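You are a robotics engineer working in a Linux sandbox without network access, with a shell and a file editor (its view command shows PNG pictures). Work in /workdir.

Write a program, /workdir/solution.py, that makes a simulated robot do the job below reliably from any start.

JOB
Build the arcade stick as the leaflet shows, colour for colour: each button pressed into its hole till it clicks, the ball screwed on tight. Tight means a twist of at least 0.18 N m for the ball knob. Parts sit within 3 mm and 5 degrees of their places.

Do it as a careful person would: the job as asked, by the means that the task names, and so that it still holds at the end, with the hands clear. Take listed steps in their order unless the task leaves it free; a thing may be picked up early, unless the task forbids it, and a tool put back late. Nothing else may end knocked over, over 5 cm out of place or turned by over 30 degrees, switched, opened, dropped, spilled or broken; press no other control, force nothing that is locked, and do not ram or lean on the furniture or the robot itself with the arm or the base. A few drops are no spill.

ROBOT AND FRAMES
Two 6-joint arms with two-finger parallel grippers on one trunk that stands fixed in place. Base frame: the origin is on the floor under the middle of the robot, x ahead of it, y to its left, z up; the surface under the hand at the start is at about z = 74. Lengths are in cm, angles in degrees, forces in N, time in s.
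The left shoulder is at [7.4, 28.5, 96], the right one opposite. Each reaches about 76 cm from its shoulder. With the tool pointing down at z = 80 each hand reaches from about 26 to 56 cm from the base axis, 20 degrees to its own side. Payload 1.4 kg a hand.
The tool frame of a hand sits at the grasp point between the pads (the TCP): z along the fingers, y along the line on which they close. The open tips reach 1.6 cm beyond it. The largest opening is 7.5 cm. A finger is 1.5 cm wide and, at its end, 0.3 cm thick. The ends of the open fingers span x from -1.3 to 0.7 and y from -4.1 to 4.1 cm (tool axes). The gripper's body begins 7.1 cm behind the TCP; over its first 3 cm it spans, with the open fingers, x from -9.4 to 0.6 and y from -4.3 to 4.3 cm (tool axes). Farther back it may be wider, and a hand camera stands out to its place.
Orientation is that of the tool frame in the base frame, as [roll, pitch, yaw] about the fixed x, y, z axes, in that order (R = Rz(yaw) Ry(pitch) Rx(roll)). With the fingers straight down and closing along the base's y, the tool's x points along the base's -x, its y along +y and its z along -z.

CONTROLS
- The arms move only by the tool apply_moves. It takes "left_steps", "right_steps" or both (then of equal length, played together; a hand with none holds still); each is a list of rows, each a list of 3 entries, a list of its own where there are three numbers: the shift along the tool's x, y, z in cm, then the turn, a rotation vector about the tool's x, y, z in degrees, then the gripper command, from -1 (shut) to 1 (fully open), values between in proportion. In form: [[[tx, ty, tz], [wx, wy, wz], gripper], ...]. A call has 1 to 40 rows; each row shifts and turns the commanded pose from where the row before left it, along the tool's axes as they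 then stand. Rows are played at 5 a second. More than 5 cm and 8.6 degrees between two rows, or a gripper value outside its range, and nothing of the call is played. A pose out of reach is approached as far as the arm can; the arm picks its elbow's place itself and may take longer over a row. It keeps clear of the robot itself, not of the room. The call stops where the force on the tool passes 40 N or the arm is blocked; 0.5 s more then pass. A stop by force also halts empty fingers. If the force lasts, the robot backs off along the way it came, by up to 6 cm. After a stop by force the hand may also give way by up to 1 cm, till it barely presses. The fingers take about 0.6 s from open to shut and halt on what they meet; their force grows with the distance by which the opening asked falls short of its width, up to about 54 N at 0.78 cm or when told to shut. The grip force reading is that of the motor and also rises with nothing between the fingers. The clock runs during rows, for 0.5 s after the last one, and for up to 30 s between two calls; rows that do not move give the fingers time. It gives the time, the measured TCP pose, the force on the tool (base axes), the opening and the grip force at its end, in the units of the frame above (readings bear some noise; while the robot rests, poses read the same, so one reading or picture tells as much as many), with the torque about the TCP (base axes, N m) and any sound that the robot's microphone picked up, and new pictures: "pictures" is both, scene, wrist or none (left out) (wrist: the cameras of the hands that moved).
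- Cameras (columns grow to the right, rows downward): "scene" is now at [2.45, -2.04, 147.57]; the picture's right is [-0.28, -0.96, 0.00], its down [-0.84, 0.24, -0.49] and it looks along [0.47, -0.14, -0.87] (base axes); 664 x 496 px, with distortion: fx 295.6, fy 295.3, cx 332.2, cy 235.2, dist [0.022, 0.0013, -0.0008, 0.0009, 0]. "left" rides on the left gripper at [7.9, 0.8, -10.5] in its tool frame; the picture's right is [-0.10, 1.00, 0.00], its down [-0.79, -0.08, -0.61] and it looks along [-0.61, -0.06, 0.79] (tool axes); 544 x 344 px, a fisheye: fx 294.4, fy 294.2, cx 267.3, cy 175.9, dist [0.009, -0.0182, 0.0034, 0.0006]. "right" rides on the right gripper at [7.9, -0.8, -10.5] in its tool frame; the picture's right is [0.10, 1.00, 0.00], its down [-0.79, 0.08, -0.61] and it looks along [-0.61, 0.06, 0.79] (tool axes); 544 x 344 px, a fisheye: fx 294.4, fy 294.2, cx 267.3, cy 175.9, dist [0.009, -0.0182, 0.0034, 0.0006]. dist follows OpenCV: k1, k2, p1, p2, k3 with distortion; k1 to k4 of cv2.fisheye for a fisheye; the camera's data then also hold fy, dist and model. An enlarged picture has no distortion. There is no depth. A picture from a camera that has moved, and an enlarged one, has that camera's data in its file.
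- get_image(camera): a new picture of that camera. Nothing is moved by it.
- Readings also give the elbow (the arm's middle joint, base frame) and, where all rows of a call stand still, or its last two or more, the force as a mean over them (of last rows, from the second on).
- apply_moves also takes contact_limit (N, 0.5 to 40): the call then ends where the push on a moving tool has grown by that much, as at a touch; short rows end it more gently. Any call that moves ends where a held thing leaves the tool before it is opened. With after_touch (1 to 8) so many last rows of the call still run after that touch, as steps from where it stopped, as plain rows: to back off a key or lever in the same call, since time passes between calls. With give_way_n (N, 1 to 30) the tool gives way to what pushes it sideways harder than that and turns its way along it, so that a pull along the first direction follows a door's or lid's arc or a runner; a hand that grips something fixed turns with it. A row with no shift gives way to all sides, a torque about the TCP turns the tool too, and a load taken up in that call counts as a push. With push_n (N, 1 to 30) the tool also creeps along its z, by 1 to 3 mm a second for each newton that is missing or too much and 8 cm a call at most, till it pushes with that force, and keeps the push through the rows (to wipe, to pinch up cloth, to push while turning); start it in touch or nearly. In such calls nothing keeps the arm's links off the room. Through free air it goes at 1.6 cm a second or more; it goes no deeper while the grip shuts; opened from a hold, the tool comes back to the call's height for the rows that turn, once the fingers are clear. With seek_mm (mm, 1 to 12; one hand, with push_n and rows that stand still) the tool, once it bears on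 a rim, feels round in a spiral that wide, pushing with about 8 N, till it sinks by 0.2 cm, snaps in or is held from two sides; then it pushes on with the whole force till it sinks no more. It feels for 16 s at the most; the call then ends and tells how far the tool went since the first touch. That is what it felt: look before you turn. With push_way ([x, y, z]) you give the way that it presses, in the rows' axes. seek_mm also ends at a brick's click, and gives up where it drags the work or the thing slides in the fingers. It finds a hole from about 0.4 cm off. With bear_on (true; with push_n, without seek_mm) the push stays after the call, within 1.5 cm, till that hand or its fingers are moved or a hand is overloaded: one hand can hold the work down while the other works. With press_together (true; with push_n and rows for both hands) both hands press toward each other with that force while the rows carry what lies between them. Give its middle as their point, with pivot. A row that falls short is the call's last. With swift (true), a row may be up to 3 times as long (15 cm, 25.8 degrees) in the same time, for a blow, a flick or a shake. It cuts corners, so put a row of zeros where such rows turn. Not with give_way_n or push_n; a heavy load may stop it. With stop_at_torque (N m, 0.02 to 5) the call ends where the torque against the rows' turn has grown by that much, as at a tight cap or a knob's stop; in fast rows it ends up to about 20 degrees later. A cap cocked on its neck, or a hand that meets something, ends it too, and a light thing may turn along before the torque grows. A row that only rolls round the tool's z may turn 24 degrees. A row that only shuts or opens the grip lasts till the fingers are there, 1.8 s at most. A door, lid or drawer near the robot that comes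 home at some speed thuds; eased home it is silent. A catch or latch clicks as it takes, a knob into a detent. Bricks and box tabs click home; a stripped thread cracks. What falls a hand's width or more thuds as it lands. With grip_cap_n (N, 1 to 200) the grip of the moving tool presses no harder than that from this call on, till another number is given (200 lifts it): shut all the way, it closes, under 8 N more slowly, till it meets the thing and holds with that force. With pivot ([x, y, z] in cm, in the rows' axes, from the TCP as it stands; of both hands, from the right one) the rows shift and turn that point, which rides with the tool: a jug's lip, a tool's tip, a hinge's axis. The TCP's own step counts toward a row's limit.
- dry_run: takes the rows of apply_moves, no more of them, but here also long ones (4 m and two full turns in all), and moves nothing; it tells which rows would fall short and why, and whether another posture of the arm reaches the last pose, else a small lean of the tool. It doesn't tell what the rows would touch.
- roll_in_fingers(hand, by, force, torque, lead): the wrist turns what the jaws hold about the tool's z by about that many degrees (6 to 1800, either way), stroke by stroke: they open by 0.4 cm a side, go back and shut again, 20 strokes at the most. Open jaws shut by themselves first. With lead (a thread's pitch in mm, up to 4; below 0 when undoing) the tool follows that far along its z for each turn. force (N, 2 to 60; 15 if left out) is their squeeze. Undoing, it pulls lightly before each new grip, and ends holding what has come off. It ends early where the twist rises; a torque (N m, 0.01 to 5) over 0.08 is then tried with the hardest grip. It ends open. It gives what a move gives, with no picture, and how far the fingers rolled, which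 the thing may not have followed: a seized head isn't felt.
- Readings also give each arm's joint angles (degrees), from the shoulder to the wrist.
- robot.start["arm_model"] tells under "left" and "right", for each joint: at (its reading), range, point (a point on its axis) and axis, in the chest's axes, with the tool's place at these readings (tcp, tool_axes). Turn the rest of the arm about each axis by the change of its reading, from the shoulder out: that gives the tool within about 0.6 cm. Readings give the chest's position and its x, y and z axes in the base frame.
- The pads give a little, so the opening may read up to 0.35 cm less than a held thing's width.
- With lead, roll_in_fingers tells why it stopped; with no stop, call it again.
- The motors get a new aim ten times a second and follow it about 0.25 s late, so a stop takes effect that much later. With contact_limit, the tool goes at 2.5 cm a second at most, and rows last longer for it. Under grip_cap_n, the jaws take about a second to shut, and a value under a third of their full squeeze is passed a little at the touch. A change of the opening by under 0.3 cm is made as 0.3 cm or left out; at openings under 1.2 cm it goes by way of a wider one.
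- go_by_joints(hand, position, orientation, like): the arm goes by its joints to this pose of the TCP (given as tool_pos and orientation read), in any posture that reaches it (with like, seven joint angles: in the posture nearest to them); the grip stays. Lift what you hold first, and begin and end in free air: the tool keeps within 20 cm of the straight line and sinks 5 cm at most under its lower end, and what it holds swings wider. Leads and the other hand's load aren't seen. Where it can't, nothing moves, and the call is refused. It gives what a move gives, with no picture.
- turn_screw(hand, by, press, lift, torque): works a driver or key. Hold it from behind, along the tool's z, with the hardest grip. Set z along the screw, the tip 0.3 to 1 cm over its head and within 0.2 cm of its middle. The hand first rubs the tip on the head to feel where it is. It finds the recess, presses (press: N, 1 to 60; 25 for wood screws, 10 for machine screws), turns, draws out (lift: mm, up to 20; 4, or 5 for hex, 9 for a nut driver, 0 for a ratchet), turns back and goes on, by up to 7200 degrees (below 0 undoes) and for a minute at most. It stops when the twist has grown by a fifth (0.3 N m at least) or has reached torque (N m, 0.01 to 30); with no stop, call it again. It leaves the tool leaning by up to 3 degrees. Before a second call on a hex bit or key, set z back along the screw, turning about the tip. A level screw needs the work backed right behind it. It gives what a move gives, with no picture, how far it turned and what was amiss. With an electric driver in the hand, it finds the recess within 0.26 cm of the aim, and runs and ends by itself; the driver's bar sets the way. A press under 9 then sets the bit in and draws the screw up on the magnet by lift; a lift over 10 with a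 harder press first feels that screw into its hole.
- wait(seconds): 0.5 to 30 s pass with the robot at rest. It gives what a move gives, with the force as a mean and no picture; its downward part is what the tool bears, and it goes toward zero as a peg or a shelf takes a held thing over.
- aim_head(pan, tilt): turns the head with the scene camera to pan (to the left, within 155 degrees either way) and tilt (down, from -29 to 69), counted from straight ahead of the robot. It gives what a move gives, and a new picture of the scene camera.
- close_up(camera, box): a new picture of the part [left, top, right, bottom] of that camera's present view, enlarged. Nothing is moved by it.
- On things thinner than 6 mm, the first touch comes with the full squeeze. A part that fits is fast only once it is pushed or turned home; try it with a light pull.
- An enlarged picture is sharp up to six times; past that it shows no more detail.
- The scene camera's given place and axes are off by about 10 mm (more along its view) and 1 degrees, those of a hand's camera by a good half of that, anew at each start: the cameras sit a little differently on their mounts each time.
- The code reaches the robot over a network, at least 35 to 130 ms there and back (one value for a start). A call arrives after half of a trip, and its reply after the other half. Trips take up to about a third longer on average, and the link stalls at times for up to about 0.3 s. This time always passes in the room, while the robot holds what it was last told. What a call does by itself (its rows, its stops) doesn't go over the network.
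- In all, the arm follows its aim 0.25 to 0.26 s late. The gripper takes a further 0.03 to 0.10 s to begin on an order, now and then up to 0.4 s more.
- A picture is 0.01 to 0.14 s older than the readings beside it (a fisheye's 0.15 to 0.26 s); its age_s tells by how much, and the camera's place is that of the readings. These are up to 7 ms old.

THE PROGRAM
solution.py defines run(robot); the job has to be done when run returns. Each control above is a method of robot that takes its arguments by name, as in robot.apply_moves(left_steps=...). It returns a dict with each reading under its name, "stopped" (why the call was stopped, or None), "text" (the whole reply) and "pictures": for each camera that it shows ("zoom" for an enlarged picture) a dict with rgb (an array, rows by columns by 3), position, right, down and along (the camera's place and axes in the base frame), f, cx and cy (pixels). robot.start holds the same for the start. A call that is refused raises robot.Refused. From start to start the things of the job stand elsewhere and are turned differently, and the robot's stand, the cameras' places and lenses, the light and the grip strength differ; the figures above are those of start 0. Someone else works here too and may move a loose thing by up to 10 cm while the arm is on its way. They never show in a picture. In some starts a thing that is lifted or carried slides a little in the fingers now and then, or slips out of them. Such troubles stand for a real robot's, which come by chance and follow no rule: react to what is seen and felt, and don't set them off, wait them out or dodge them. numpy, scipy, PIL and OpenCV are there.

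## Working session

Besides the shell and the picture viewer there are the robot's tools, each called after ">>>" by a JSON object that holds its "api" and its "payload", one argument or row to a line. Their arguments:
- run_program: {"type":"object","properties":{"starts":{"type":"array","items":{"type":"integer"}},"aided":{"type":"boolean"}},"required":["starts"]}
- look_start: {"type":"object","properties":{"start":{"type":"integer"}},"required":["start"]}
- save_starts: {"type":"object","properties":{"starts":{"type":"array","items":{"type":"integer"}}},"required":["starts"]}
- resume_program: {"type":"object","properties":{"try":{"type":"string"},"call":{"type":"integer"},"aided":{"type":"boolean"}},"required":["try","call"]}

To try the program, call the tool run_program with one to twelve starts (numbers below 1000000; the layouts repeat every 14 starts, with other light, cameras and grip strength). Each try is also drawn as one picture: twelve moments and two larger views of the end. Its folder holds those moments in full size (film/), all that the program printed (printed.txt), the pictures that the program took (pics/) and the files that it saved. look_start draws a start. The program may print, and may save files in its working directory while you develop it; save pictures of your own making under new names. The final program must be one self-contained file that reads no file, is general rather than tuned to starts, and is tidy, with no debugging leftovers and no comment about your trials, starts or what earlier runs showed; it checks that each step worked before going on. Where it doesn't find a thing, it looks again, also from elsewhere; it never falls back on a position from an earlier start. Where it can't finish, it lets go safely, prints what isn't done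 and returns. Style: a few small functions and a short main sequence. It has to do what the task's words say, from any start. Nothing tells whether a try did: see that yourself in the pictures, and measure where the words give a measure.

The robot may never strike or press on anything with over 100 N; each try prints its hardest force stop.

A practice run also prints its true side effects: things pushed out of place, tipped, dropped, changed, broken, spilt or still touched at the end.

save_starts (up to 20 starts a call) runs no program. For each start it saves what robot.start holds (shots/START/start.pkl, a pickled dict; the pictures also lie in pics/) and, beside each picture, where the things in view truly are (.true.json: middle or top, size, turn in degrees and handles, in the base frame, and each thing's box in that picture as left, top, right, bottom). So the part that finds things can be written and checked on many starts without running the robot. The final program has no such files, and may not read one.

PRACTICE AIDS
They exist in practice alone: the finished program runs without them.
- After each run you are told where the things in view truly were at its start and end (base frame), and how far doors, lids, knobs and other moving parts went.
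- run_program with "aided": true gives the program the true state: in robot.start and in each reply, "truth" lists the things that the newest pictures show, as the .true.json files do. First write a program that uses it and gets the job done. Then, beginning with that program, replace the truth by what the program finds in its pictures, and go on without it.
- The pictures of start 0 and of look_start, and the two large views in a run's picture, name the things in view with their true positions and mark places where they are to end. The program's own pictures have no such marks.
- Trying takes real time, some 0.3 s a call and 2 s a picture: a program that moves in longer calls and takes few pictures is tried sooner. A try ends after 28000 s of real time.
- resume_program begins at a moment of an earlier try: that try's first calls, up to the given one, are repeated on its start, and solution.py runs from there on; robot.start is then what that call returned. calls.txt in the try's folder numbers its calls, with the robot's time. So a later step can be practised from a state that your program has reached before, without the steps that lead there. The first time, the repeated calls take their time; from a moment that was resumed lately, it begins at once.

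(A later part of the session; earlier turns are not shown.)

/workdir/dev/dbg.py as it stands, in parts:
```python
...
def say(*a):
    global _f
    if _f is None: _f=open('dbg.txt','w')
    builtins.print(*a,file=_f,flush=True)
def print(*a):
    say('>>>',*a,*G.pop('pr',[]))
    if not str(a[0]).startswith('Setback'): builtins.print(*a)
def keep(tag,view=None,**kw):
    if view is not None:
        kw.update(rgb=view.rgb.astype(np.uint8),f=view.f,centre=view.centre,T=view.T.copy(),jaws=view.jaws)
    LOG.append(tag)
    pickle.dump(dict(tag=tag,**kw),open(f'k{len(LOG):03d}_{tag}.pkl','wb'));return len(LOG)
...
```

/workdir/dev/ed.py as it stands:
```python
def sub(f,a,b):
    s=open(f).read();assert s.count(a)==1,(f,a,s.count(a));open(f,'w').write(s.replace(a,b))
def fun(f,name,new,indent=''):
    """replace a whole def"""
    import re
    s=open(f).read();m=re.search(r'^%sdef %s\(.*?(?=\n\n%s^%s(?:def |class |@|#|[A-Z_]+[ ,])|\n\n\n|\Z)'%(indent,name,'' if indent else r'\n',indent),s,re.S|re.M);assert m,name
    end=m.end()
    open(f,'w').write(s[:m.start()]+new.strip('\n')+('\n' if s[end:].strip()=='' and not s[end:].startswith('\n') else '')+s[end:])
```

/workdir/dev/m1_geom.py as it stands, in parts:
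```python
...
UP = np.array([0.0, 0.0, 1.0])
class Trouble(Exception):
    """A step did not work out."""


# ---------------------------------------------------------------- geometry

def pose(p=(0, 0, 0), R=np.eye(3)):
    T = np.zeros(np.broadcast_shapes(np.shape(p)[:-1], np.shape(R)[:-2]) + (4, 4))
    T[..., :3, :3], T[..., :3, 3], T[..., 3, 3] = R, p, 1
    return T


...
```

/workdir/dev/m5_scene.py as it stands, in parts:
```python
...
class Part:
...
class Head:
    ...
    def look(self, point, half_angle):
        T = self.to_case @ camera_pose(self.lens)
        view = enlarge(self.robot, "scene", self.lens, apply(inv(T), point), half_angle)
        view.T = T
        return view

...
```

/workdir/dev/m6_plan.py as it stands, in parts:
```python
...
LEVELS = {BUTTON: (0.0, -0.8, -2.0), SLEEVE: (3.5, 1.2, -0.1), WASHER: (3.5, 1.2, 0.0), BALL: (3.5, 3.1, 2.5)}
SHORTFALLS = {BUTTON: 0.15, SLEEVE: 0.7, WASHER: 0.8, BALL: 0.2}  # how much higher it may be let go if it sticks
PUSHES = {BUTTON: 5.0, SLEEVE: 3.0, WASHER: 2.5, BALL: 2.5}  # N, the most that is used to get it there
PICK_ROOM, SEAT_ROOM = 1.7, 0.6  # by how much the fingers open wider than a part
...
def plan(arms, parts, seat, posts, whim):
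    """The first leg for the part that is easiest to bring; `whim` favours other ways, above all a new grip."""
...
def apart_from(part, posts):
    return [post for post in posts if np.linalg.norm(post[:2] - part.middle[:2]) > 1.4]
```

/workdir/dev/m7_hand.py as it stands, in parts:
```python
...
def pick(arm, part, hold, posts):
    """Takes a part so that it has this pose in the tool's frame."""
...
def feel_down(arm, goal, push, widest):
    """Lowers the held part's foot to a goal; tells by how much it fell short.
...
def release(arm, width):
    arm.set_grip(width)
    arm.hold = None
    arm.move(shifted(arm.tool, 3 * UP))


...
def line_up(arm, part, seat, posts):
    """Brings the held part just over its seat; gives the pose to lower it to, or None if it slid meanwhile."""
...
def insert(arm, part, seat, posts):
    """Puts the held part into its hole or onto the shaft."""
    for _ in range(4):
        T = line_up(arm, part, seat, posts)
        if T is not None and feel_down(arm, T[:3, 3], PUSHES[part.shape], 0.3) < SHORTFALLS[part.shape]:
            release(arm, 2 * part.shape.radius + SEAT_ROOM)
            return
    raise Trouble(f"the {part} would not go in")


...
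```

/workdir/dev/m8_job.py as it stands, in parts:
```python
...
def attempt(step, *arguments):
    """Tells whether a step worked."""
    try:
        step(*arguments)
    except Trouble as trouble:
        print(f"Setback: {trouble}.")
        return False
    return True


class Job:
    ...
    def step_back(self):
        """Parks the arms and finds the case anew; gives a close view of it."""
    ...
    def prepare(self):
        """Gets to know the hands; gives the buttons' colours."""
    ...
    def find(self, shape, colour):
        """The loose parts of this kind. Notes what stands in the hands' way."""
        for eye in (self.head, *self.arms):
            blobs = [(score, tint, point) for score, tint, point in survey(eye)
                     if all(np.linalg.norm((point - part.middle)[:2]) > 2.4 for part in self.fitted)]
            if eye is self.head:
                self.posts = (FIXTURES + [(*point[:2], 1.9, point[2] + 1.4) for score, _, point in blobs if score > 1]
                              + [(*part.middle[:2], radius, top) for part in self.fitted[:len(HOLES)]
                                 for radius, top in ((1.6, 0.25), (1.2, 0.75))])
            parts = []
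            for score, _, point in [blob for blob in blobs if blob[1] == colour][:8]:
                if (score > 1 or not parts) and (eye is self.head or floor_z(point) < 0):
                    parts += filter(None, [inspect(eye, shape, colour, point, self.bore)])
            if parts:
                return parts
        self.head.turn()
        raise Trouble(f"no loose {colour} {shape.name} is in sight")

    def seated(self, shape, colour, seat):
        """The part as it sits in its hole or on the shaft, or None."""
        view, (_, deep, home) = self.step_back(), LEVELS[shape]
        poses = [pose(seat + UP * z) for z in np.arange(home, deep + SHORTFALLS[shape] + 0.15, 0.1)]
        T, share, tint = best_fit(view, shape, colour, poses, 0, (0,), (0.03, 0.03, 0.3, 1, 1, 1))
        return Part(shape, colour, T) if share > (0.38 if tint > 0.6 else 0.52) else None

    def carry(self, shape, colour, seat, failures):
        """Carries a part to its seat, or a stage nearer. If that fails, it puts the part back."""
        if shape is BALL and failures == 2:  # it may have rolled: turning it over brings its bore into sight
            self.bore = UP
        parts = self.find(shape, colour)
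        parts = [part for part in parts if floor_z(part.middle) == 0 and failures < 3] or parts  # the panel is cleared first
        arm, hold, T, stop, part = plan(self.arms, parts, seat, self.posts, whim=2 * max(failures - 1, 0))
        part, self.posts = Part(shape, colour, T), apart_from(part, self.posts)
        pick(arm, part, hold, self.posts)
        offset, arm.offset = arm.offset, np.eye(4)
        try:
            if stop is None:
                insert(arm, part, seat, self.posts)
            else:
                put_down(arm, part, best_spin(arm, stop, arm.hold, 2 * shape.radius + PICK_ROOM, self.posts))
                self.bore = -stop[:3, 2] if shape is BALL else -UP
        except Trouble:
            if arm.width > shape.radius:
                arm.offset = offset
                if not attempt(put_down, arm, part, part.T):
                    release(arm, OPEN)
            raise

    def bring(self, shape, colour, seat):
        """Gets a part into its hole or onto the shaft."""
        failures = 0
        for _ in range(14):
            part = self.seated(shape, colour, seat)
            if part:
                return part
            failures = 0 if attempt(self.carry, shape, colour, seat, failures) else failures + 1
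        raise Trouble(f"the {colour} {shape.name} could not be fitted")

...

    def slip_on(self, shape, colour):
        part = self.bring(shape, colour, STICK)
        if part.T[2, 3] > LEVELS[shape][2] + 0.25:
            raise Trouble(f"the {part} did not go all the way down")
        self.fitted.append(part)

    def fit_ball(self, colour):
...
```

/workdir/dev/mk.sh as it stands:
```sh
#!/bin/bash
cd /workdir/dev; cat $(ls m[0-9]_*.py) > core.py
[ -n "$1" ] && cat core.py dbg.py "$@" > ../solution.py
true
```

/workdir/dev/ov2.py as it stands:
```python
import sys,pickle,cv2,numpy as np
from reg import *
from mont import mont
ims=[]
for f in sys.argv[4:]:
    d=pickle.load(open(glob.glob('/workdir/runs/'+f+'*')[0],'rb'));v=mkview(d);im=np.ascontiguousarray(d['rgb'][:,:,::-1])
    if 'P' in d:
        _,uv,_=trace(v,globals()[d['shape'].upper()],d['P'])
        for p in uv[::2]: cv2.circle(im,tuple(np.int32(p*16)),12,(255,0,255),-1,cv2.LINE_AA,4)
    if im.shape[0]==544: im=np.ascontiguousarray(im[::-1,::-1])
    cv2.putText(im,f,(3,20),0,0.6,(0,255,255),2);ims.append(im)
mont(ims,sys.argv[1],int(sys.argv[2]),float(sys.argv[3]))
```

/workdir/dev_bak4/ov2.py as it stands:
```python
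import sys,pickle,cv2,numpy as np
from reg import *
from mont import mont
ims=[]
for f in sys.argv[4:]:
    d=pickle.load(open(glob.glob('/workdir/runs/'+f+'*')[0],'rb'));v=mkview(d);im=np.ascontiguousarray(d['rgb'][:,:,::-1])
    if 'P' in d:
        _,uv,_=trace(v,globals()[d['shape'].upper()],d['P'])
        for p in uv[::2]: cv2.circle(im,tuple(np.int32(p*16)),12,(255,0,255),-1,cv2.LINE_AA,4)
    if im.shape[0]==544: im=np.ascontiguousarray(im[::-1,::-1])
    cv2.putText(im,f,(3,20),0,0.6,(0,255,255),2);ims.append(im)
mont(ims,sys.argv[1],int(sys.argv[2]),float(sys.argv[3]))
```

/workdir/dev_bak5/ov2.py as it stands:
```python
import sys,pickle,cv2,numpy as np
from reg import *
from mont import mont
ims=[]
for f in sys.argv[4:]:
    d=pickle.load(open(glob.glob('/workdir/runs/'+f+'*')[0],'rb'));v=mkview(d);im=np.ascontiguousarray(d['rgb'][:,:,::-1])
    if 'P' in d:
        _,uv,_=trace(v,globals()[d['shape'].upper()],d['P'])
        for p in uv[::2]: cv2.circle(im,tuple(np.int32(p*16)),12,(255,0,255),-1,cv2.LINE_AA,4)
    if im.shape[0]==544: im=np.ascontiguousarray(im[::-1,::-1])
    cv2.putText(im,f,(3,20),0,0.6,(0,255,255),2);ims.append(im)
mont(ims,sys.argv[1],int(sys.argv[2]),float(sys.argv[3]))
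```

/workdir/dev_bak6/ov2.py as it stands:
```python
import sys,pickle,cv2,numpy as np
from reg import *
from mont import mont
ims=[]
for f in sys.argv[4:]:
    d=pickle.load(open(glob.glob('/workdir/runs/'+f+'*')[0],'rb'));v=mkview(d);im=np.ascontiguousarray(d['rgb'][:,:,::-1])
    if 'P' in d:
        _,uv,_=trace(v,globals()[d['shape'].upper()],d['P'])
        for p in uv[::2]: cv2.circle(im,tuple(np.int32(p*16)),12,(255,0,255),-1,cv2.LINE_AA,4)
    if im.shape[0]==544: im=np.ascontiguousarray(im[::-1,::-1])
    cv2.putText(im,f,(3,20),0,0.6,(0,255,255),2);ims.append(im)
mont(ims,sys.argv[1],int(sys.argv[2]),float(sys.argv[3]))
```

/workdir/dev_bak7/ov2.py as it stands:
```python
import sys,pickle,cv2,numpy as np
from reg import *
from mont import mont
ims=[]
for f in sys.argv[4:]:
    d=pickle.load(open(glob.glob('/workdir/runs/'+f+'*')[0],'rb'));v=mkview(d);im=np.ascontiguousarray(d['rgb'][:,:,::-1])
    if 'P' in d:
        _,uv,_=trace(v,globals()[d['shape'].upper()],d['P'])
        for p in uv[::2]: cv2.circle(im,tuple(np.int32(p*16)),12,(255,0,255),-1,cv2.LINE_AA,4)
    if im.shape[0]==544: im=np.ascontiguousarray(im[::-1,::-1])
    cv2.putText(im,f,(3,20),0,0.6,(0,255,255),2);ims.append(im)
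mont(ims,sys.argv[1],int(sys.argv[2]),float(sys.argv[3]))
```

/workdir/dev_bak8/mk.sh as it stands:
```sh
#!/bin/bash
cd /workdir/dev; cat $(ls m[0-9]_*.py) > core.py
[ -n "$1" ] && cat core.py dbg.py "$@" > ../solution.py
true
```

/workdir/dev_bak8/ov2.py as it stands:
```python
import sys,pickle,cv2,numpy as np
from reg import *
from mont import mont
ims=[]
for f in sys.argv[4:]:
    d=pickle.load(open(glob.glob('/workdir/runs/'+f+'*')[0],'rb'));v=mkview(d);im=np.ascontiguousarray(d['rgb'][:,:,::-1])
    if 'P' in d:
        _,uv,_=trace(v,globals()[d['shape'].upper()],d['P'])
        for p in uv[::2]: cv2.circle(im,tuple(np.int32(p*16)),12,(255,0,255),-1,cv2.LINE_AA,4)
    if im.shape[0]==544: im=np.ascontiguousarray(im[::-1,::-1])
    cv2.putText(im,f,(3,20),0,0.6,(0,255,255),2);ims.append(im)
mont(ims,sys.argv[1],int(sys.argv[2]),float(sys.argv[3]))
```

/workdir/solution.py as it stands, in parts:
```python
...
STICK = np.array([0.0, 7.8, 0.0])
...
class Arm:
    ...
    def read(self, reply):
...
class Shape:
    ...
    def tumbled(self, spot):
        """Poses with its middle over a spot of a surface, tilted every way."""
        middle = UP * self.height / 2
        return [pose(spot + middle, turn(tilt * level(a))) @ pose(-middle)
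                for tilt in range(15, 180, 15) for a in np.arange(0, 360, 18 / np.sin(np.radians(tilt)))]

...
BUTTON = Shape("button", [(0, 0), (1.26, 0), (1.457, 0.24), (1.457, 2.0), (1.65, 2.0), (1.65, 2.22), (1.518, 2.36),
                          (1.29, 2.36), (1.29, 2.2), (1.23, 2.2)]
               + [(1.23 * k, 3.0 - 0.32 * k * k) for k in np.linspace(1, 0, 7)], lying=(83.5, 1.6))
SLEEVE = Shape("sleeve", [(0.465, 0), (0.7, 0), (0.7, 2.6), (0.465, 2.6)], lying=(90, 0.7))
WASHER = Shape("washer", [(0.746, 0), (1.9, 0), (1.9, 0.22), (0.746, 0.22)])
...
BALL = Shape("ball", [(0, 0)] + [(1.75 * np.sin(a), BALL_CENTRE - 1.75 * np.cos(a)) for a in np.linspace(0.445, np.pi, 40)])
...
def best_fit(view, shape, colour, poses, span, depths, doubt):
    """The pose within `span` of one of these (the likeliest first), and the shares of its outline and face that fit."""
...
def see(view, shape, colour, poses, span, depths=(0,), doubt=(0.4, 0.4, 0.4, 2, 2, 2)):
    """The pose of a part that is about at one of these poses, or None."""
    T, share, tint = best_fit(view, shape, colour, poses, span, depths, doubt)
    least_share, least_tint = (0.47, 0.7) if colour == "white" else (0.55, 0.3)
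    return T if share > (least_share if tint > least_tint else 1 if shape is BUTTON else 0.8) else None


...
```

```bash
cd /workdir/runs; awk '/== blue ball/{f=1} f' 041_start88/dbg.txt | grep -v "survey\|find_case\|seated" | cut -c1-260 | head -120
```

```text
== blue ball [0.  7.8 0. ] call 260 t 340.0 wall 600
    k34 inspect blue ball OK 0.83 0.99 [ -1.87 -24.07  -3.55] d [ 0.08 -0.26 -0.11] tilt 0.0 (array([ -2. , -24. ,  -3.4]), 0, -120.0)
    bore [0. 0. 1.] 180 supposed [0. 0. 1.]
  plan right lean 128 from [ -2.07 -23.96  -1.77] to (array([-32.68,  13.19,  -3.46]), array([ 0.43, -0.75, -0.5 ]))
    k35 find_part blue ball OK 0.86 0.99 [ -2.06 -24.31  -3.6 ] d [ 0.01 -0.36 -0.16] tilt 180.0 (array([ -2. , -24. ,  -3.4]), 0, -120.0)
    k36 find_part blue ball OK 0.91 0.82 [ -2.07 -23.95  -3.46] d [-0.    0.01 -0.02] tilt 180.0 (array([ -2. , -24. ,  -3.4]), 0, -120.0)
    picked tool [ -2.5  -24.1   -2.95] dq [-0.45  0.54  0.27 -0.24  0.4  -0.09] F [-0.6, 0.7, 2.3] w 3.28 20.3
    feel 1.62 11 foot [ 0.05 -0.24  1.7 ] | 2.6(0.7) 2.4(0.6) 2.0(1.0) 1.7(1.6) 1.7(1.5) 1.6(1.2) 1.6(1.1) 1.6(1.0,0.5:4) 1.6(0.9,1:4) 1.6(0.9,1.5:5)
    k38 inspect blue ball OK 0.80 1.00 [-31.24  11.36  -4.8 ] d [ 0.15 -0.1  -0.46] tilt 0.0 (array([-31.4,  11.4,  -4.3]), 67, 9.0)
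    bore [-0.43  0.75  0.5 ] 120 supposed [-0.43  0.75  0.5 ]
  plan left lean 116 from [-32.12  12.51  -3.46] to (array([-13.98, -10.82,  -4.14]), array([ 0.43, -0.75,  0.5 ]))
    k39 find_part blue ball OK 0.68 1.00 [-31.89  11.78  -4.03] d [-0.49  0.51  0.27] tilt 120.0 (array([-31.4,  11.4,  -4.3]), 67, 9.0)
    k40 find_part blue ball OK 0.71 0.97 [-31.41  11.24  -4.33] d [-0.01 -0.03 -0.04] tilt 120.0 (array([-31.4,  11.4,  -4.3]), 67, 9.0)
    picked tool [-31.51  11.44  -3.82] dq [-0.03  0.3   0.01 -0.03 -0.12  0.02] F [2.3, -2.2, 1.6] w 3.28 22.3
    feel 1.33 13 foot [ 0.07 -0.02  1.44] | 2.3(1.0) 1.9(2.0) 1.4(2.8) 1.4(1.4) 1.4(2.1) 1.4(3.3) 1.4(3.5) 1.4(3.5,0.5:-2) 1.4(3.3,1:-4) 1.3(2.3,1.5:-1) 1.4(0.7,1:-2) 1.3(0.5,1.5:-2)
    k42 inspect blue ball OK 0.80 0.99 [-13.34 -11.95  -3.33] d [-0.09 -0.17  0.1 ] tilt 0.0 (array([-13.4, -11.9,  -3.4]), 126, 65.0)
    bore [-0.43  0.75 -0.5 ] 60 supposed [-0.43  0.75 -0.5 ]
  plan right lean 60 from [-14.06 -10.75  -4.14] to (array([-6.3, 10. ,  0. ]), array([0., 0., 1.]))
    k43 find_part blue ball OK 0.92 1.00 [-13.3  -12.31  -3.46] d [ 0.04 -0.31 -0.15] tilt 60.0 (array([-13.4, -11.9,  -3.4]), 126, 65.0)
>>> Setback: the right hand did not get to its place.
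    k45 inspect blue ball OK 0.82 0.99 [-13.42 -11.92  -3.24] d [-0.17 -0.15  0.19] tilt 0.0 (array([-13.4, -11.9,  -3.4]), 126, 65.0)
    bore [-0.43  0.75 -0.5 ] 60 supposed [-0.43  0.75 -0.5 ]
  plan right lean 60 from [-14.1  -10.74  -4.14] to (array([-6.3, 10. ,  0. ]), array([0., 0., 1.]))
    k46 find_part blue ball OK 0.88 1.00 [-13.3  -12.32  -3.48] d [ 0.08 -0.33 -0.17] tilt 60.0 (array([-13.4, -11.9,  -3.4]), 126, 65.0)
>>> Setback: the right hand did not get to its place.
    k48 inspect blue ball OK 0.81 0.99 [-13.4  -11.94  -3.31] d [-0.15 -0.16  0.13] tilt 0.0 (array([-13.4, -11.9,  -3.4]), 126, 65.0)
    bore [0. 0. 1.] 180 supposed [0. 0. 1.]
  plan left lean 124 from [-13.42 -11.92  -1.77] to (array([-12.62,   1.18,  -2.56]), array([-0.43, -0.75, -0.5 ]))
    k49 find_part blue ball OK 0.78 0.95 [-13.47 -12.01  -3.4 ] d [-0.04 -0.08  0.03] tilt 180.0 (array([-13.4, -11.9,  -3.4]), 126, 65.0)
    k50 find_part blue ball OK 0.91 0.80 [-13.49 -11.93  -3.4 ] d [-0.07 -0.01  0.04] tilt 180.0 (array([-13.4, -11.9,  -3.4]), 126, 65.0)
    picked tool [-13.71 -11.57  -2.99] dq [-0.3   0.81 -0.27 -0.02 -0.11 -0.17] F [-1.0, 1.6, 1.6] w 3.32 21.7
    feel 2.57 9 foot [-0.09  0.07  2.58] | 2.7(0.6) 2.7(0.6) 2.7(0.6) 2.6(0.7,0.5:4) 2.5(0.6) 2.6(0.7,0.5:3) 2.6(0.7,1:3) 2.6(0.9,1.5:4)
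    k52 inspect blue ball OK 0.87 1.00 [-13.5    0.61  -3.07] d [-0.4  -0.09  0.36] tilt 0.0 (array([-13.4,   0.6,  -3.4]), 67, 123.0)
    bore [0.43 0.75 0.5 ] 120 supposed [0.43 0.75 0.5 ]
  plan right lean 64 from [-12.71   1.78  -2.56] to (array([ -6.3, -10. ,   0. ]), array([0., 0., 1.]))
    k53 find_part blue ball OK 0.96 0.96 [-13.52   0.58  -3.54] d [-0.09  0.04 -0.15] tilt 120.0 (array([-13.4,   0.6,  -3.4]), 67, 123.0)
    k54 find_part blue ball OK 0.97 0.73 [-13.45   0.58  -3.46] d [-0.02  0.05 -0.06] tilt 120.0 (array([-13.4,   0.6,  -3.4]), 67, 123.0)
    picked tool [-13.69   0.11  -2.93] dq [ 0.23  0.44  0.36 -0.42  0.12  0.1 ] F [-0.9, -0.5, 1.0] w 3.32 21.3
    feel 1.65 10 foot [-0.1  -0.02  1.73] | 2.3(0.0) 2.2(0.2) 1.8(0.6) 1.7(0.6) 1.7(0.4) 1.7(0.1) 1.7(0.2,0.5:2) 1.7(0.2,1:2) 1.7(0.2,1.5:1)
    k56 inspect blue ball OK 0.96 1.00 [-7.35 -9.39  1.81] d [-0.05 -0.14  0.14] tilt 0.0 (array([-7.3, -9.4,  1.6]), 50, -23.0)
    bore [-0. -0. -1.] 0 supposed [-0. -0. -1.]
  plan left lean 48 from [-7.25 -9.42  0.  ] to None
    k57 find_part blue ball OK 0.93 0.99 [-7.25 -9.44  1.75] d [-0.   -0.01  0.08] tilt 0.0 (array([-7.3, -9.4,  1.6]), 50, -23.0)
    k58 find_part blue ball OK 0.96 0.86 [-7.29 -9.44  1.68] d [-0.04 -0.02  0.02] tilt 0.0 (array([-7.3, -9.4,  1.6]), 50, -23.0)
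      settle 9 [ 0.04 -0.02 -0.03]
    picked tool [-7.7  -8.98  1.69] dq [-0.36 -0.58 -0.34  0.12  0.19 -0.14] F [-2.4, 2.4, 1.1] w 3.36 22.1
    k59 find_panel marks 459 cam z 8.7 
      offset [ 0.01  0.08 -0.07] [-0.02  0.25  0.07]
    k60 find_hold blue ball OK 0.92 0.92 [-0.18  7.77  6.66] d [ 0.07 -0.06  0.25] tilt 1.3 (array([-0.2,  7.7,  6.5]), 48, -8.0)
    k61 find_panel marks 459 cam z 8.0 
      offset [-0.01  0.02 -0.03] [-0.02  0.18  0.07]
    k62 find_hold blue ball OK 0.94 0.90 [-0.13  7.77  6.16] d [ 0. -0.  0.] tilt 0.4 (array([-0.2,  7.7,  6. ]), 47, -8.0)
    feel 0.56 21 foot [ 0.22 -0.06  0.59] | 1.1(0.9) 0.9(0.4) 0.6(0.3) 0.7(1.7) 0.6(2.8) 0.6(4.8) 0.6(5.0,0.5:1) 0.6(5.4) 0.6(4.0,0.5:0) 0.6(2.5,1:-0) 0.6(1.3,1.5:1) 0.6(0.9,2:1) 0.5(1.0,2.5:-0) 0.5w(2.1,2.5:0) 0.5w(3.1,2.5:1) 0.5w(3.0,2.5:1) 0.5w(2.4,2.5:1) 0
    k63 find_panel marks 456 cam z 9.2 
      offset [-0.02  0.04 -0.02] [-0.03  0.13  0.05]
    k64 find_hold blue ball OK 0.95 0.91 [-0.06  7.73  7.4 ] d [-0.01  0.01  0.  ] tilt 0.3 (array([-0.1,  7.7,  7.2]), 47, -9.0)
    k65 find_panel marks 451 cam z 7.7 
      offset [-0.04  0.04 -0.02] [-0.07  0.13  0.07]
    k66 find_hold blue ball OK 0.94 0.93 [0.04 7.74 5.97] d [ 0.01 -0.01 -0.  ] tilt 0.2 (array([0. , 7.7, 5.8]), 47, -9.0)
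    feel 0.52 21 foot [ 0.37 -0.16  0.64] | 0.9(0.7) 0.8(0.2) 0.6(0.6) 0.6(2.0) 0.6(3.5) 0.6(4.2,0.5:1) 0.6(3.9,1:2) 0.6(3.7,1.5:0) 0.5(3.4,2:0) 0.5(2.8,2.5:1) 0.5w(2.9,2.5:1) 0.5(3.8,2:1) 0.5(3.9,2.5:2) 0.5w(3.5,2.5:3) 0.5w(1.2,2.5:3) 0.5w(1.0,2.5:3) 0.5w(1.9
    k67 find_panel marks 437 cam z 9.7 
      offset [-0.02  0.07  0.01] [-0.08  0.09  0.1 ]
    k68 find_hold blue ball OK 0.93 0.92 [0.08 7.64 8.1 ] d [-0.01  0.01  0.01] tilt 0.7 (array([0.1, 7.6, 7.9]), 47, -9.0)
    k69 find_panel marks 457 cam z 7.5 
      offset [-0.    0.04 -0.02] [-0.    0.24  0.13]
    k70 find_hold blue ball OK 0.97 0.92 [0.13 7.86 5.6 ] d [ 0.02 -0.02 -0.1 ] tilt 0.2 (array([0.1, 7.8, 5.5]), 45, -10.0)
    feel 0.54 20 foot [ 0.11 -0.24  0.7 ] | 0.7(1.2) 0.6(1.6) 0.7(2.5) 0.6(3.2,0.5:2) 0.6(3.2) 0.6(3.1,0.5:-1) 0.6(3.0,1:0) 0.6(1.7,1.5:0) 0.5(0.2,2:1) 0.5(0.2,1.5:0) 0.6(0.1,2:1) 0.5(0.2,2.5:1) 0.6w(2.7,2.5:1) 0.6w(3.1,2.5:1) 0.6w(3.1,2.5:3) 0.6w(2.4,2.5:3) 0
    k71 find_panel marks 452 cam z 9.4 
      offset [-0.03  0.03 -0.03] [-0.05  0.15  0.02]
    k72 find_hold blue ball OK 0.94 0.94 [-0.01  7.71  7.57] d [-0.  0.  0.] tilt 0.2 (array([0. , 7.7, 7.4]), 45, -10.0)
    k73 find_panel marks 454 cam z 7.9 
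      offset [-0.01  0.02 -0.  ] [-0.06  0.12  0.05]
    k74 find_hold blue ball OK 0.95 0.95 [-0.02  7.85  6.05] d [ 0. -0. -0.] tilt 0.2 (array([0. , 7.8, 5.9]), 45, -10.0)
    feel 0.56 20 foot [ 0.35 -0.15  0.61] | 1.0(0.8) 0.9(0.8) 0.6(0.7) 0.6(0.8) 0.6(2.9) 0.6(4.4,0.5:2) 0.6(4.6,1:2) 0.5(4.0,1.5:1) 0.6(4.0,1:1) 0.5(3.1,1.5:2) 0.6(1.9,2:1) 0.5(1.4,2.5:1) 0.5w(3.8,2.5:1) 0.5w(4.1,2.5:1) 0.5w(3.6,2.5:2) 0.6w(3.3,2.5:4) 0.5w(0.8
    feel 1.47 11 foot [ 0.13 -0.34  1.51] | 2.3(1.6) 2.0(1.6) 1.9(1.6) 1.6(1.6) 1.5(3.2) 1.5(5.2) 1.5(5.3) 1.5(5.0,0.5:1) 1.5(4.2,1:1) 1.5(2.2,1.5:-0)
>>> Setback: the blue ball would not go in.
    k76 inspect blue ball OK 0.95 1.00 [ -6.96 -10.42   1.81] d [-0.07 -0.21  0.15] tilt 0.0 (array([ -6.9, -10.5,   1.6]), 67, -20.0)
    bore [-0. -0. -1.] 0 supposed [-0. -0. -1.]
  plan right lean 48 from [ -6.86 -10.46   0.  ] to None
    k77 find_part blue ball OK 0.99 0.99 [ -6.96 -10.52   1.71] d [-0.11 -0.06  0.04] tilt 0.0 (array([ -6.9, -10.5,   1.6]), 67, -20.0)
    k78 find_part blue ball OK 0.98 0.91 [ -6.86 -10.43   1.63] d [-0.    0.03 -0.04] tilt 0.0 (array([ -6.9, -10.5,   1.6]), 67, -20.0)
    picked tool [ -7.41 -10.63   2.1 ] dq [ 0.09  0.59  0.15 -0.34 -0.11  0.27] F [-1.3, -1.0, 3.0] w 3.34 21.7
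    k79 find_panel marks 108 cam z 9.0 
      offset [-0.03 -0.09 -0.08] [-0.26  0.23  0.05]
    k80 find_hold blue ball OK 0.97 0.90 [0.25 7.82 7.64] d [ 0.37  0.2  -0.04] tilt 0.1 (array([0.2, 7.8, 7.5]), 66, -10.0)
    k81 find_panel marks 159 cam z 7.5 
      offset [-0.05 -0.14 -0.1 ] [-0.33  0.22 -0.08]
    k82 find_hold blue ball OK 0.94 0.84 [-0.16  7.66  6.11] d [-0.  0. -0.] tilt 0.6 (array([-0.2,  7.6,  6. ]), 66, -11.0)
    feel 0.5 21 foot [0.29 0.22 0.62] | 1.0(1.2) 0.9(0.3) 0.7(0.6) 0.8(2.5) 0.6(1.5) 0.6(2.6) 0.5(3.8,0.5:1) 0.5(3.7,1:3) 0.5(3.5,1.5:1) 0.5(1.2,2:2) 0.5(0.7,1.5:2) 0.5(0.1,2:2) 0.5(0.4,2.5:2) 0.5w(1.1,2.5:3) 0.5w(2.0,2.5:3) 0.5w(1.9,2.5:2) 0.5w(2.0,2.5:4) 0.5
    k83 find_panel marks 133 cam z 8.2 
      offset [-0.05 -0.08 -0.11] [-0.28  0.21  0.09]
    k84 find_hold blue ball OK 0.95 0.85 [-0.11  7.95  6.77] d [-0. -0.  0.] tilt 0.5 (array([-0.1,  7.9,  6.6]), 66, -11.0)
    k85 find_panel marks 157 cam z 7.3 
      offset [-0.06 -0.15 -0.09] [-0.29  0.15 -0.02]
    k86 find_hold blue ball OK 0.93 0.88 [-0.09  7.8   5.93] d [ 0.  0. -0.] tilt 0.5 (array([-0.1,  7.7,  5.8]), 66, -11.0)
    feel 0.46 19 foot [ 0.2  -0.06  0.55] | 0.7(1.0) 0.6(0.5) 0.6(1.1) 0.6(2.9) 0.6(3.7) 0.6(5.1) 0.5(4.9,0.5:2) 0.5(3.9,1:1) 0.5(2.0,1.5:2) 0.5(1.0,2:1) 0.5(1.2,2.5:1) 0.5w(2.0,2.5:3) 0.5w(2.4,2.5:3) 0.5w(1.9,2.5:3) 0.5w(1.6,2.5:4) 0.5w(1.6,2.5:3) 0.5w(0.9,2.
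    k87 find_panel marks 115 cam z 8.6 
      offset [ 0.   -0.16 -0.11] [-0.28  0.29  0.04]
    k88 find_hold blue ball OK 0.85 0.92 [0.1  7.82 7.3 ] d [ 0. -0.  0.] tilt 0.3 (array([0.1, 7.8, 7.1]), 66, -11.0)
    k89 find_panel marks 153 cam z 7.4 
      offset [-0.03 -0.16 -0.09] [-0.27  0.18 -0.05]
    k90 find_hold blue ball OK 0.90 0.83 [-0.02  7.76  6.12] d [-0. -0. -0.] tilt 0.5 (array([0. , 7.7, 6. ]), 66, -11.0)
    feel 0.46 19 foot [0.05 0.14 0.6 ] | 1.2(0.4) 0.9(1.0) 0.6(0.9) 0.6(0.7) 0.5(2.2) 0.6(3.5) 0.6(4.1,0.5:1) 0.5(3.6,1:2) 0.5(3.5,1.5:2) 0.5(3.3,2:1) 0.5(2.7,2.5:1) 0.5w(0.4,2.5:1) 0.5w(0.7,2.5:2) 0.5w(2.4,2.5:1) 0.5w(2.4,2.5:2) 0.5w(2.2,2.5:2) 0.5w(0.9,2.5:2
    k91 find_panel marks 117 cam z 8.5 
      offset [-0.04 -0.13 -0.1 ] [-0.23  0.23  0.02]
    k92 find_hold blue ball OK 0.93 0.89 [-0.17  7.97  7.21] d [0. 0. 0.] tilt 0.4 (array([-0.2,  7.9,  7. ]), 66, -11.0)
    k93 find_panel marks 154 cam z 7.5 
      offset [-0.05 -0.13 -0.07] [-0.24  0.21 -0.02]
    k94 find_hold blue ball OK 0.92 0.84 [-0.12  7.79  6.17] d [ 0.  0. -0.] tilt 0.4 (array([-0.1,  7.7,  6. ]), 66, -11.0)
    feel 0.52 19 foot [0.16 0.13 0.6 ] | 1.1(1.0) 0.7(1.1) 0.6(1.0) 0.7(2.1) 0.6(2.8) 0.6(4.3) 0.6(4.7,0.5:1) 0.6(4.2,1:1) 0.6(4.1,1.5:0) 0.5(1.9,2:-1) 0.5(1.6,2.5:-0) 0.5w(3.3,2.5:1) 0.6w(3.5,2.5:0) 0.5w(3.8,2.5:2) 0.5w(1.4,2.5:2) 0.5w(0.8,2.5:1) 0.5w(0.7,2.5
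    feel 1.49 11 foot [0.27 0.05 1.54] | 2.3(0.2) 2.1(1.0) 2.0(1.5) 1.8(0.9) 1.7(0.1) 1.5(0.8) 1.5(1.6) 1.5(1.6,0.5:3) 1.5(1.5,1:2) 1.5(1.9,1.5:2)
>>> Setback: the blue ball would not go in.
    k96 inspect blue ball OK 0.90 0.99 [ -6.8  -10.59   1.81] d [-0.05 -0.24  0.14] tilt 0.0 (array([ -6.7, -10.6,   1.6]), 68, -22.0)
    bore [0. 0. 1.] 180 supposed [0. 0. 1.]
  plan right lean 116 from [ -6.82 -10.59   3.33] to (array([-13.98,  -1.18,  -4.14]), array([0.43, 0.75, 0.5 ]))
    k97 find_part blue ball OK 0.72 1.00 [ -6.63 -11.2    1.05] d [ 0.19 -0.61 -0.62] tilt 180.0 (array([ -6.7, -10.6,   1.6]), 68, -22.0)
    k98 find_part blue ball OK 0.73 1.00 [ -6.78 -10.54   1.66] d [ 0.04  0.05 -0.  ] tilt 180.0 (array([ -6.7, -10.6,   1.6]), 67, -23.0)
      settle 14 [ 0.    0.02 -0.19]
    picked tool [ -7.13 -11.24   2.28] dq [ 0.32  2.03 -0.6  -2.74 -5.12  0.99] F [-3.9, -3.9, 7.1] w 3.3 21.4
    feel 1.35 11 foot [0.55 0.23 1.33] | 2.2(0.4) 2.0(0.4) 1.7(0.4) 1.5(1.1) 1.4(1.3) 1.4(2.6) 1.4(3.8) 1.4(3.8,0.5:2) 1.4(3.3,1:1) 1.4(2.8,1.5:-1)
```

```bash
cd /workdir/runs; for f in 03[379]_start*/dbg.txt 04[01]_start*/dbg.txt; do echo -n "${f%%/*}: "; awk '/^== orange washer/{f=1} /^== blue/{f=0} f' $f | grep -E "^    feel|^  plan|Setback" | awk '{ if($1=="feel") printf "%s(%s) ", $2,$3; else if ($1=="plan") printf "[%s %s] ", $2,$4; else printf "S ";}' | cut -c1-150; echo; done | grep -v '^$'
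```

```text
033_start57: [left 32] 0.07(14) 
033_start58: [left 36] 0.09(27) 
033_start59: 
033_start60: S S S S S S S S S S S S S S 
033_start62: [left 36] -0.16(37) 
033_start63: [left 36] -0.22(29) 
033_start64: [left 40] 0.07(18) 
033_start65: [left 40] 0.03(24) 
033_start66: [left 32] -0.1(37) 
033_start67: [left 28] 0.06(31) 
033_start68: [left 28] -0.19(18) 
033_start69: [left 40] 0.05(14) 
037_start70: [right 36] -0.1(15) 
037_start71: [left 32] 0.08(23) 
037_start72: [left 36] -0.05(13) 
037_start73: [left 44] 0.07(12) 
037_start74: [left 36] 0.09(15) 
037_start75: [left 28] -0.08(15) 
037_start76: [left 36] -0.17(26) 
037_start77: 
037_start81: [left 28] 0.05(14) 
037_start82: [left 28] 0.1(14) 
037_start83: 
037_start87: [left 44] 0.01(23) 
039_start84: [right 36] -0.13(20) 
039_start85: [left 32] -0.22(25) 
039_start86: S S S S S S S S S [left 44] S S [left 40] S S S 
039_start88: [left 36] -0.08(14) 
039_start89: [left 28] -0.29(14) 
039_start90: [left 36] 0.08(15) 
039_start91: [left 36] -0.21(14) 
039_start92: [left 40] S [left 40] 0.08(21) 
039_start93: 
039_start94: [left 32] 0.09(24) 
039_start95: [left 28] 0.03(17) 
039_start97: [left 44] -0.15(25) 
040_start73: 
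040_start86: 
040_start88: 
040_start93: 
041_start70: [right 32] 0.63(8) -0.18(14) 
041_start71: [left 32] 0.59(8) -0.29(27) 
041_start76: [left 36] 0.65(7) -0.38(22) 
041_start86: [left 36] 0.58(8) -0.11(20) 
041_start88: [left 36] 0.59(10) 0.05(17) 
041_start93: [left 40] 0.65(8) 0.74(30) S S S S S S S S S S S S S 
```

```bash
cd /workdir/dev; python3 ov2.py /tmp/a.png 3 0.8 041_start93/k019 041_start93/k021 041_start93/k022 2>&1 | tail -3; grep "feel 0.74" ../runs/041_start93/dbg.txt
```

```text
    feel 0.74 30 foot [-0.03  0.03  0.87] | 2.8(0.6) 2.9(0.8) 2.4(1.0) 2.3(0.9) 2.0(0.6) 2.0(1.6) 1.5(0.7) 1.5(0.9) 1.4(2.6) 1.2(3.1) 1.2(3.4) 1.2(3.0,0.5:2) 1.2(2.8) 0.9(0.5,0.5:1) 0.9(0.8) 0.9(0.8,0.5:2) 0.9(0.6,1:1) 0.9(0.4,1.5:2) 0.8(2.1,2:0) 0.8(2.1,1.5:0) 0.8(2.1,2:2) 0.7(2.0,2.5:2) 0.8w(1.2,2.5:2) 0.8w(1.2,2.5:3) 0.7w(1.3,2.5:1) 0.8w(1.2,2.5:2) 0.7w(1.3,2.5:3) 0.7w(1.4,2.5:3) 0.7w(1.2,2.5:4)
```

View /tmp/a.png

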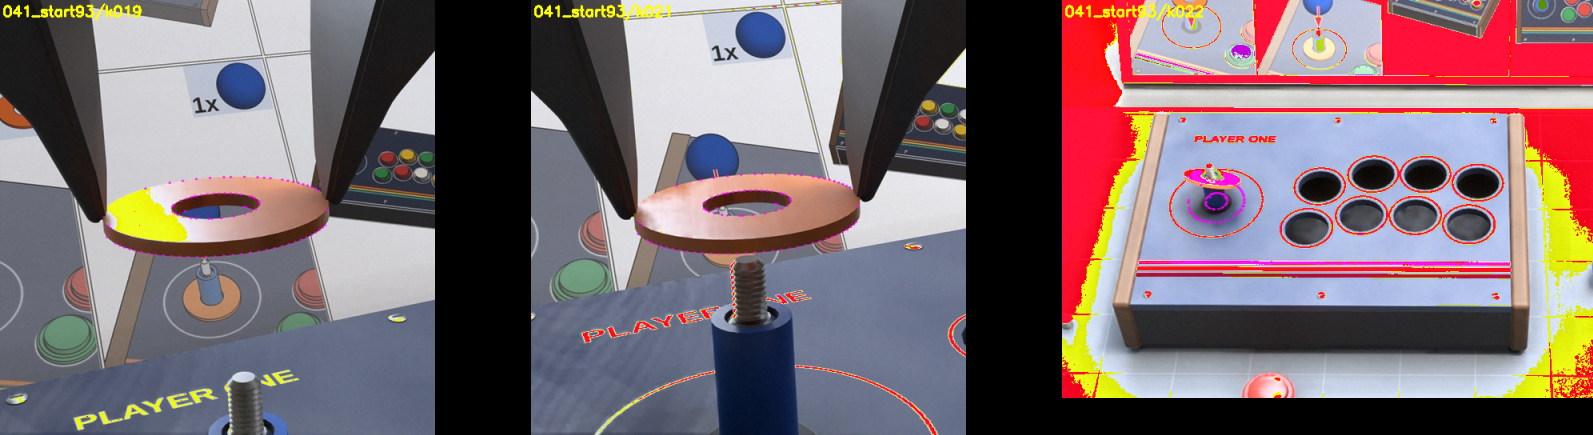

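```bash
cd /workdir/runs; grep -h "seated blue sleeve OK" 03[379]_start*/dbg.txt | awk '{print $6,$7,$8,$9,$10,$11}' | sed 's/\[ */[/' | awk '{printf "%s | ", $0} END {print ""}' | fold -w 220; echo; grep -h "seated orange washer OK" 03[379]_start*/dbg.txt 041*/dbg.txt| awk '{print $6,$7,$8,$9,$10,$11}' | awk '{printf "%s | ", $0} END {print ""}' | fold -w 220; grep -c "ball would not go in" 03[379]_start*/dbg.txt | grep -v ":0"; cat ../dev/ed.py
```

```text
0.83 0.81 [0.01 7.8 1.28] d | 0.83 0.23 [0.01 7.81 1.26] d | 0.85 0.76 [0.01 7.8 1.32] d | 0.76 0.28 [0. 7.82 1.35] d | 0.86 0.80 [0.01 7.8 1.29] d | 0.82 0.84 [0.01 7.79 1.27] d | 0.76 0.29 [0.01 7.78 1.3 ] | 0.80 0.80 
[0.01 7.8 1.32] d | 0.79 0.17 [0.01 7.83 1.31] d | 0.71 0.83 [-0. 7.81 1.29] d | 0.70 0.38 [0.01 7.78 1.43] d | 0.74 0.89 [0.01 7.78 1.28] d | 0.78 0.43 [0. 7.8 1.36] d | 0.79 0.70 [0.01 7.84 1.26] d | 0.72 0.14 [0.01 7.
84 1.32] d | 0.86 0.82 [0.01 7.79 1.28] d | 0.80 0.35 [0.02 7.81 1.34] d | 0.87 0.77 [0.01 7.8 1.23] d | 0.81 0.19 [0.02 7.79 1.38] d | 0.81 0.81 [0. 7.81 1.27] d | 0.75 0.39 [0.01 7.77 1.39] d | 0.84 0.74 [0. 7.79 1.29]
 d | 0.75 0.11 [0. 7.76 1.32] d | 0.84 0.75 [0.01 7.8 1.29] d | 0.85 0.18 [0.01 7.81 1.26] d | 0.85 0.83 [0. 7.8 1.26] d | 0.75 0.18 [0.01 7.79 1.37] d | 0.82 0.69 [0.01 7.79 1.31] d | 0.75 0.10 [0. 7.83 1.27] d | 0.79 0
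.79 [0.01 7.8 1.28] d | 0.71 0.11 [0.01 7.76 1.38] d | 0.85 0.83 [-0. 7.82 1.26] d | 0.77 0.34 [0.01 7.8 1.34] d | 0.83 0.80 [0.01 7.8 1.24] d | 0.79 0.34 [0.01 7.79 1.37] d | 0.84 0.84 [0.01 7.83 1.3 ] | 0.80 0.35 [0.02
 7.8 1.39] d | 0.83 0.80 [0.01 7.8 1.3 ] | 0.76 0.17 [0.02 7.78 1.36] d | 0.79 0.79 [0.01 7.84 1.28] d | 0.79 0.15 [0.01 7.83 1.32] d | 0.86 0.73 [0.01 7.81 1.25] d | 0.82 0.18 [0.01 7.79 1.42] d | 0.85 0.86 [0.01 7.81 1
.28] d | 0.83 0.25 [0. 7.84 1.3 ] | 0.85 0.78 [0. 7.82 1.28] d | 0.81 0.85 [0.01 7.82 1.29] d | 0.83 0.26 [0.01 7.78 1.3 ] | 0.81 0.85 [0.01 7.81 1.28] d | 0.75 0.19 [0.01 7.77 1.36] d | 0.81 0.83 [0.01 7.78 1.3 ] | 0.77
 0.30 [0.01 7.79 1.4 ] | 0.89 0.85 [0. 7.82 1.25] d | 0.77 0.21 [0.01 7.77 1.35] d | 0.75 0.86 [0. 7.79 1.29] d | 0.81 0.45 [0.01 7.79 1.39] d | 0.83 0.83 [0.01 7.82 1.3 ] | 0.79 0.27 [0.01 7.84 1.3 ] | 0.83 0.78 [0.01 7
.82 1.29] d | 0.80 0.18 [0.01 7.79 1.37] d | 0.82 0.79 [0.01 7.8 1.26] d | 0.76 0.29 [0.01 7.81 1.3 ] | 

0.68 0.74 [-0.01 7.81 -0.01] d | 0.68 0.69 [-0. 7.84 0.07] d | 0.70 0.64 [ 0. 7.81 -0. | 0.67 0.44 [0. 7.86 0.04] d | 0.70 0.76 [0.01 7.75 0.16] d | 0.70 0.72 [-0. 7.81 0.05] d | 0.67 0.73 [0. 7.85 0.06] d | 0.68 0.74 [-
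0. 7.82 0.09] d | 0.68 0.74 [0.01 7.78 0.14] d | 0.68 0.69 [0. 7.73 0.14] d | 0.67 0.76 [-0.01 7.71 0.07] d | 0.69 0.78 [ 0. 7.84 -0.03] | 0.67 0.76 [0.01 7.78 0.12] d | 0.56 0.79 [0.01 7.83 0.05] d | 0.68 0.77 [0.01 7.7
3 0.14] d | 0.68 0.74 [0. 7.83 0.07] d | 0.68 0.76 [0.01 7.79 0.11] d | 0.68 0.74 [0.01 7.79 0.17] d | 0.68 0.78 [0.01 7.76 0.13] d | 0.68 0.75 [0.01 7.85 0.05] d | 0.69 0.72 [0.01 7.8 0.18] d | 0.69 0.76 [-0. 7.85 0.04]
 d | 0.67 0.75 [-0. 7.77 0.03] d | 0.67 0.75 [0.01 7.74 0.08] d | 0.68 0.76 [0.01 7.77 0.14] d | 0.68 0.73 [0.01 7.76 0.12] d | 0.70 0.74 [0.01 7.79 0.11] d | 0.65 0.73 [-0. 7.84 0.05] d | 0.68 0.74 [0.01 7.75 0.1 ] | 0.
68 0.75 [-0. 7.85 0.04] d | 0.68 0.73 [-0. 7.77 0.06] d | 0.68 0.76 [0. 7.84 0.06] d | 0.68 0.74 [-0.01 7.86 -0.02] d | 0.68 0.66 [0.01 7.78 0.17] d | 0.67 0.75 [0.01 7.74 0.13] d | 
039_start88/dbg.txt:8
def sub(f,a,b):
    s=open(f).read();assert s.count(a)==1,(f,a,s.count(a));open(f,'w').write(s.replace(a,b))
def fun(f,name,new,indent=''):
    """replace a whole def"""
    import re
    s=open(f).read();m=re.search(r'^%sdef %s\(.*?(?=\n\n%s^%s(?:def |class |@|#|[A-Z_]+[ ,])|\n\n\n|\Z)'%(indent,name,'' if indent else r'\n',indent),s,re.S|re.M);assert m,name
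    end=m.end()
    open(f,'w').write(s[:m.start()]+new.strip('\n')+('\n' if s[end:].strip()=='' and not s[end:].startswith('\n') else '')+s[end:])
```

```bash
cd /workdir/dev; rm -rf ../dev_bak9; mkdir ../dev_bak9; cp m[0-9]_*.py dbg.py ../dev_bak9/; cat > x.py <<'EOF'
from ed import *
sub('m6_plan.py','''SHORTFALLS = {BUTTON: 0.15, SLEEVE: 0.7, WASHER: 0.8, BALL: 0.2}  # how much higher it may be let go if it sticks
''','''SHORTFALLS = {BUTTON: 0.15, SLEEVE: 0.7, WASHER: 0.3, BALL: 0.2}  # how much higher it may be let go if it sticks
HIGHEST = {BUTTON: -0.35, SLEEVE: 0.3, WASHER: 0.3, BALL: 3.6}  # with its foot below this, it is in its seat
''')
sub('m1_geom.py','''    """A step did not work out."""
''','''    """A step did not work out."""


class Misfit(Trouble):
    """A part would not go into its seat."""
''')
sub('m7_hand.py','''    raise Trouble(f"the {part} would not go in")''','''    raise Misfit(f"the {part} would not go in")''')
s=open('m5_scene.py').read().rstrip('\n')
s+='''


def caught(head, shape, colour):
    """The sleeve or the washer if it has caught on its way down the shaft, or None."""
    spots = [STICK + UP * z for z in (2.45, 1.8, 1.2, 0.6)]
    poses = [pose(spot) for spot in spots] + [T for T in shape.tumbled(spots[0]) if T[2, 2] > 0.7]
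    T = see(head.look(spots[0], 6), shape, colour, poses, 0.5, doubt=(0.2, 0.2, 0.2, 8, 8, 8))
    return None if T is None else Part(shape, colour, T)


'''
open('m5_scene.py','w').write(s)
sub('m8_job.py','''            parts = []
            for score''','''            parts = list(filter(None, [caught(eye, shape, colour)])) if eye is self.head and shape in (SLEEVE, WASHER) else []
            for score''')
fun('m8_job.py','seated','''    def seated(self, shape, colour, seat):
        """The part as it sits in its hole or on the shaft, or None."""
        poses = [pose(seat + UP * z) for z in np.arange(LEVELS[shape][2], HIGHEST[shape] - 0.16, 0.1)]
        T, share, tint = best_fit(self.step_back(), shape, colour, poses, 0, (0,), (0.03, 0.03, 0.3, 1, 1, 1))
        return Part(shape, colour, T) if share > (0.38 if tint > 0.6 else 0.52) and T[2, 3] < HIGHEST[shape] else None''','    ')
sub('m8_job.py','''        if shape is BALL and failures == 2:  # it may have rolled: turning it over brings its bore into sight
            self.bore = UP
''','')
sub('m8_job.py','''        except Trouble:
            if arm.width''','''        except Trouble as trouble:
            if shape is BALL and isinstance(trouble, Misfit):  # it may have rolled: turning it over shows its bore
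                self.bore = UP
            if arm.width''')
sub('m8_job.py','for _ in range(14):','for _ in range(20):')
sub('m8_job.py','''    def slip_on(self, shape, colour):
        part = self.bring(shape, colour, STICK)
        if part.T[2, 3] > LEVELS[shape][2] + 0.25:
            raise Trouble(f"the {part} did not go all the way down")
        self.fitted.append(part)
''','''    def slip_on(self, shape, colour):
        self.fitted.append(self.bring(shape, colour, STICK))
''')
sub('dbg.py','rgb=view.rgb.astype(np.uint8)','rgb=np.minimum(view.rgb,255).astype(np.uint8)')
EOF
python3 x.py && cat > e25.py <<'EOF'
def hang(j,shape,colour,z,dx):
    j.step_back();parts=j.find(shape,colour)
    for _ in range(3):
        arm,hold,T,stop,part=plan(j.arms,parts,STICK,j.posts,0)
        if stop is None: break
        attempt(j.carry,shape,colour,STICK,0);j.step_back();parts=j.find(shape,colour)
    part=Part(shape,colour,T);P=apart_from(part,j.posts);pick(arm,part,hold,P);arm.offset=np.eye(4)
    for _ in range(3):
        T=line_up(arm,part,STICK,P)
        if T is not None: break
    feel_down(arm,STICK+UP*z+dx,1.0,0);release(arm,2*shape.radius+SEAT_ROOM);say('HUNG')
def main(robot):
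    j=Job(robot);j.prepare()
    hang(j,SLEEVE,'blue',2.7,np.array([.1,.05,0]));j.slip_on(SLEEVE,'blue');print('sleeve on')
    hang(j,WASHER,'orange',2.6,np.array([.15,-.15,0]));j.slip_on(WASHER,'orange');print('washer on')
    j.bring(SLEEVE,'blue',STICK);j.step_back()
EOF
./mk.sh e25.py; python3 -c "import ast;ast.parse(open('../solution.py').read())"; sed -n '/def find(self/,/def seated/p' m8_job.py; tail -c 300 m5_scene.py | cat -A | tail -5; head -3 m6_plan.py
```

```text
    def find(self, shape, colour):
        """The loose parts of this kind. Notes what stands in the hands' way."""
        for eye in (self.head, *self.arms):
            blobs = [(score, tint, point) for score, tint, point in survey(eye)
                     if all(np.linalg.norm((point - part.middle)[:2]) > 2.4 for part in self.fitted)]
            if eye is self.head:
                self.posts = (FIXTURES + [(*point[:2], 1.9, point[2] + 1.4) for score, _, point in blobs if score > 1]
                              + [(*part.middle[:2], radius, top) for part in self.fitted[:len(HOLES)]
                                 for radius, top in ((1.6, 0.25), (1.2, 0.75))])
            parts = list(filter(None, [caught(eye, shape, colour)])) if eye is self.head and shape in (SLEEVE, WASHER) else []
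            for score, _, point in [blob for blob in blobs if blob[1] == colour][:8]:
                if (score > 1 or not parts) and (eye is self.head or floor_z(point) < 0):
                    parts += filter(None, [inspect(eye, shape, colour, point, self.bore)])
            if parts:
                return parts
        self.head.turn()
        raise Trouble(f"no loose {colour} {shape.name} is in sight")

    def seated(self, shape, colour, seat):
    poses = [pose(spot) for spot in spots] + [T for T in shape.tumbled(spots[0]) if T[2, 2] > 0.7]$
    T = see(head.look(spots[0], 6), shape, colour, poses, 0.5, doubt=(0.2, 0.2, 0.2, 8, 8, 8))$
    return None if T is None else Part(shape, colour, T)$
$
$
# ---------------------------------------------------------------- planning

# Per part: the height at which it is held, and how far beyond the TCP that is.
```

```bash
cd /workdir/dev; cat > x.py <<'EOF'
from ed import *
sub('m8_job.py','''            parts = list(filter(None, [caught(eye, shape, colour)])) if eye is self.head and shape in (SLEEVE, WASHER) else []
''','''                if shape in (SLEEVE, WASHER) and (part := caught(eye, shape, colour)):
                    return [part]
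            parts = []
''')
EOF
python3 x.py && ./mk.sh e25.py && python3 -c "import ast;ast.parse(open('../solution.py').read());print('ok')"
```

```text
ok
```

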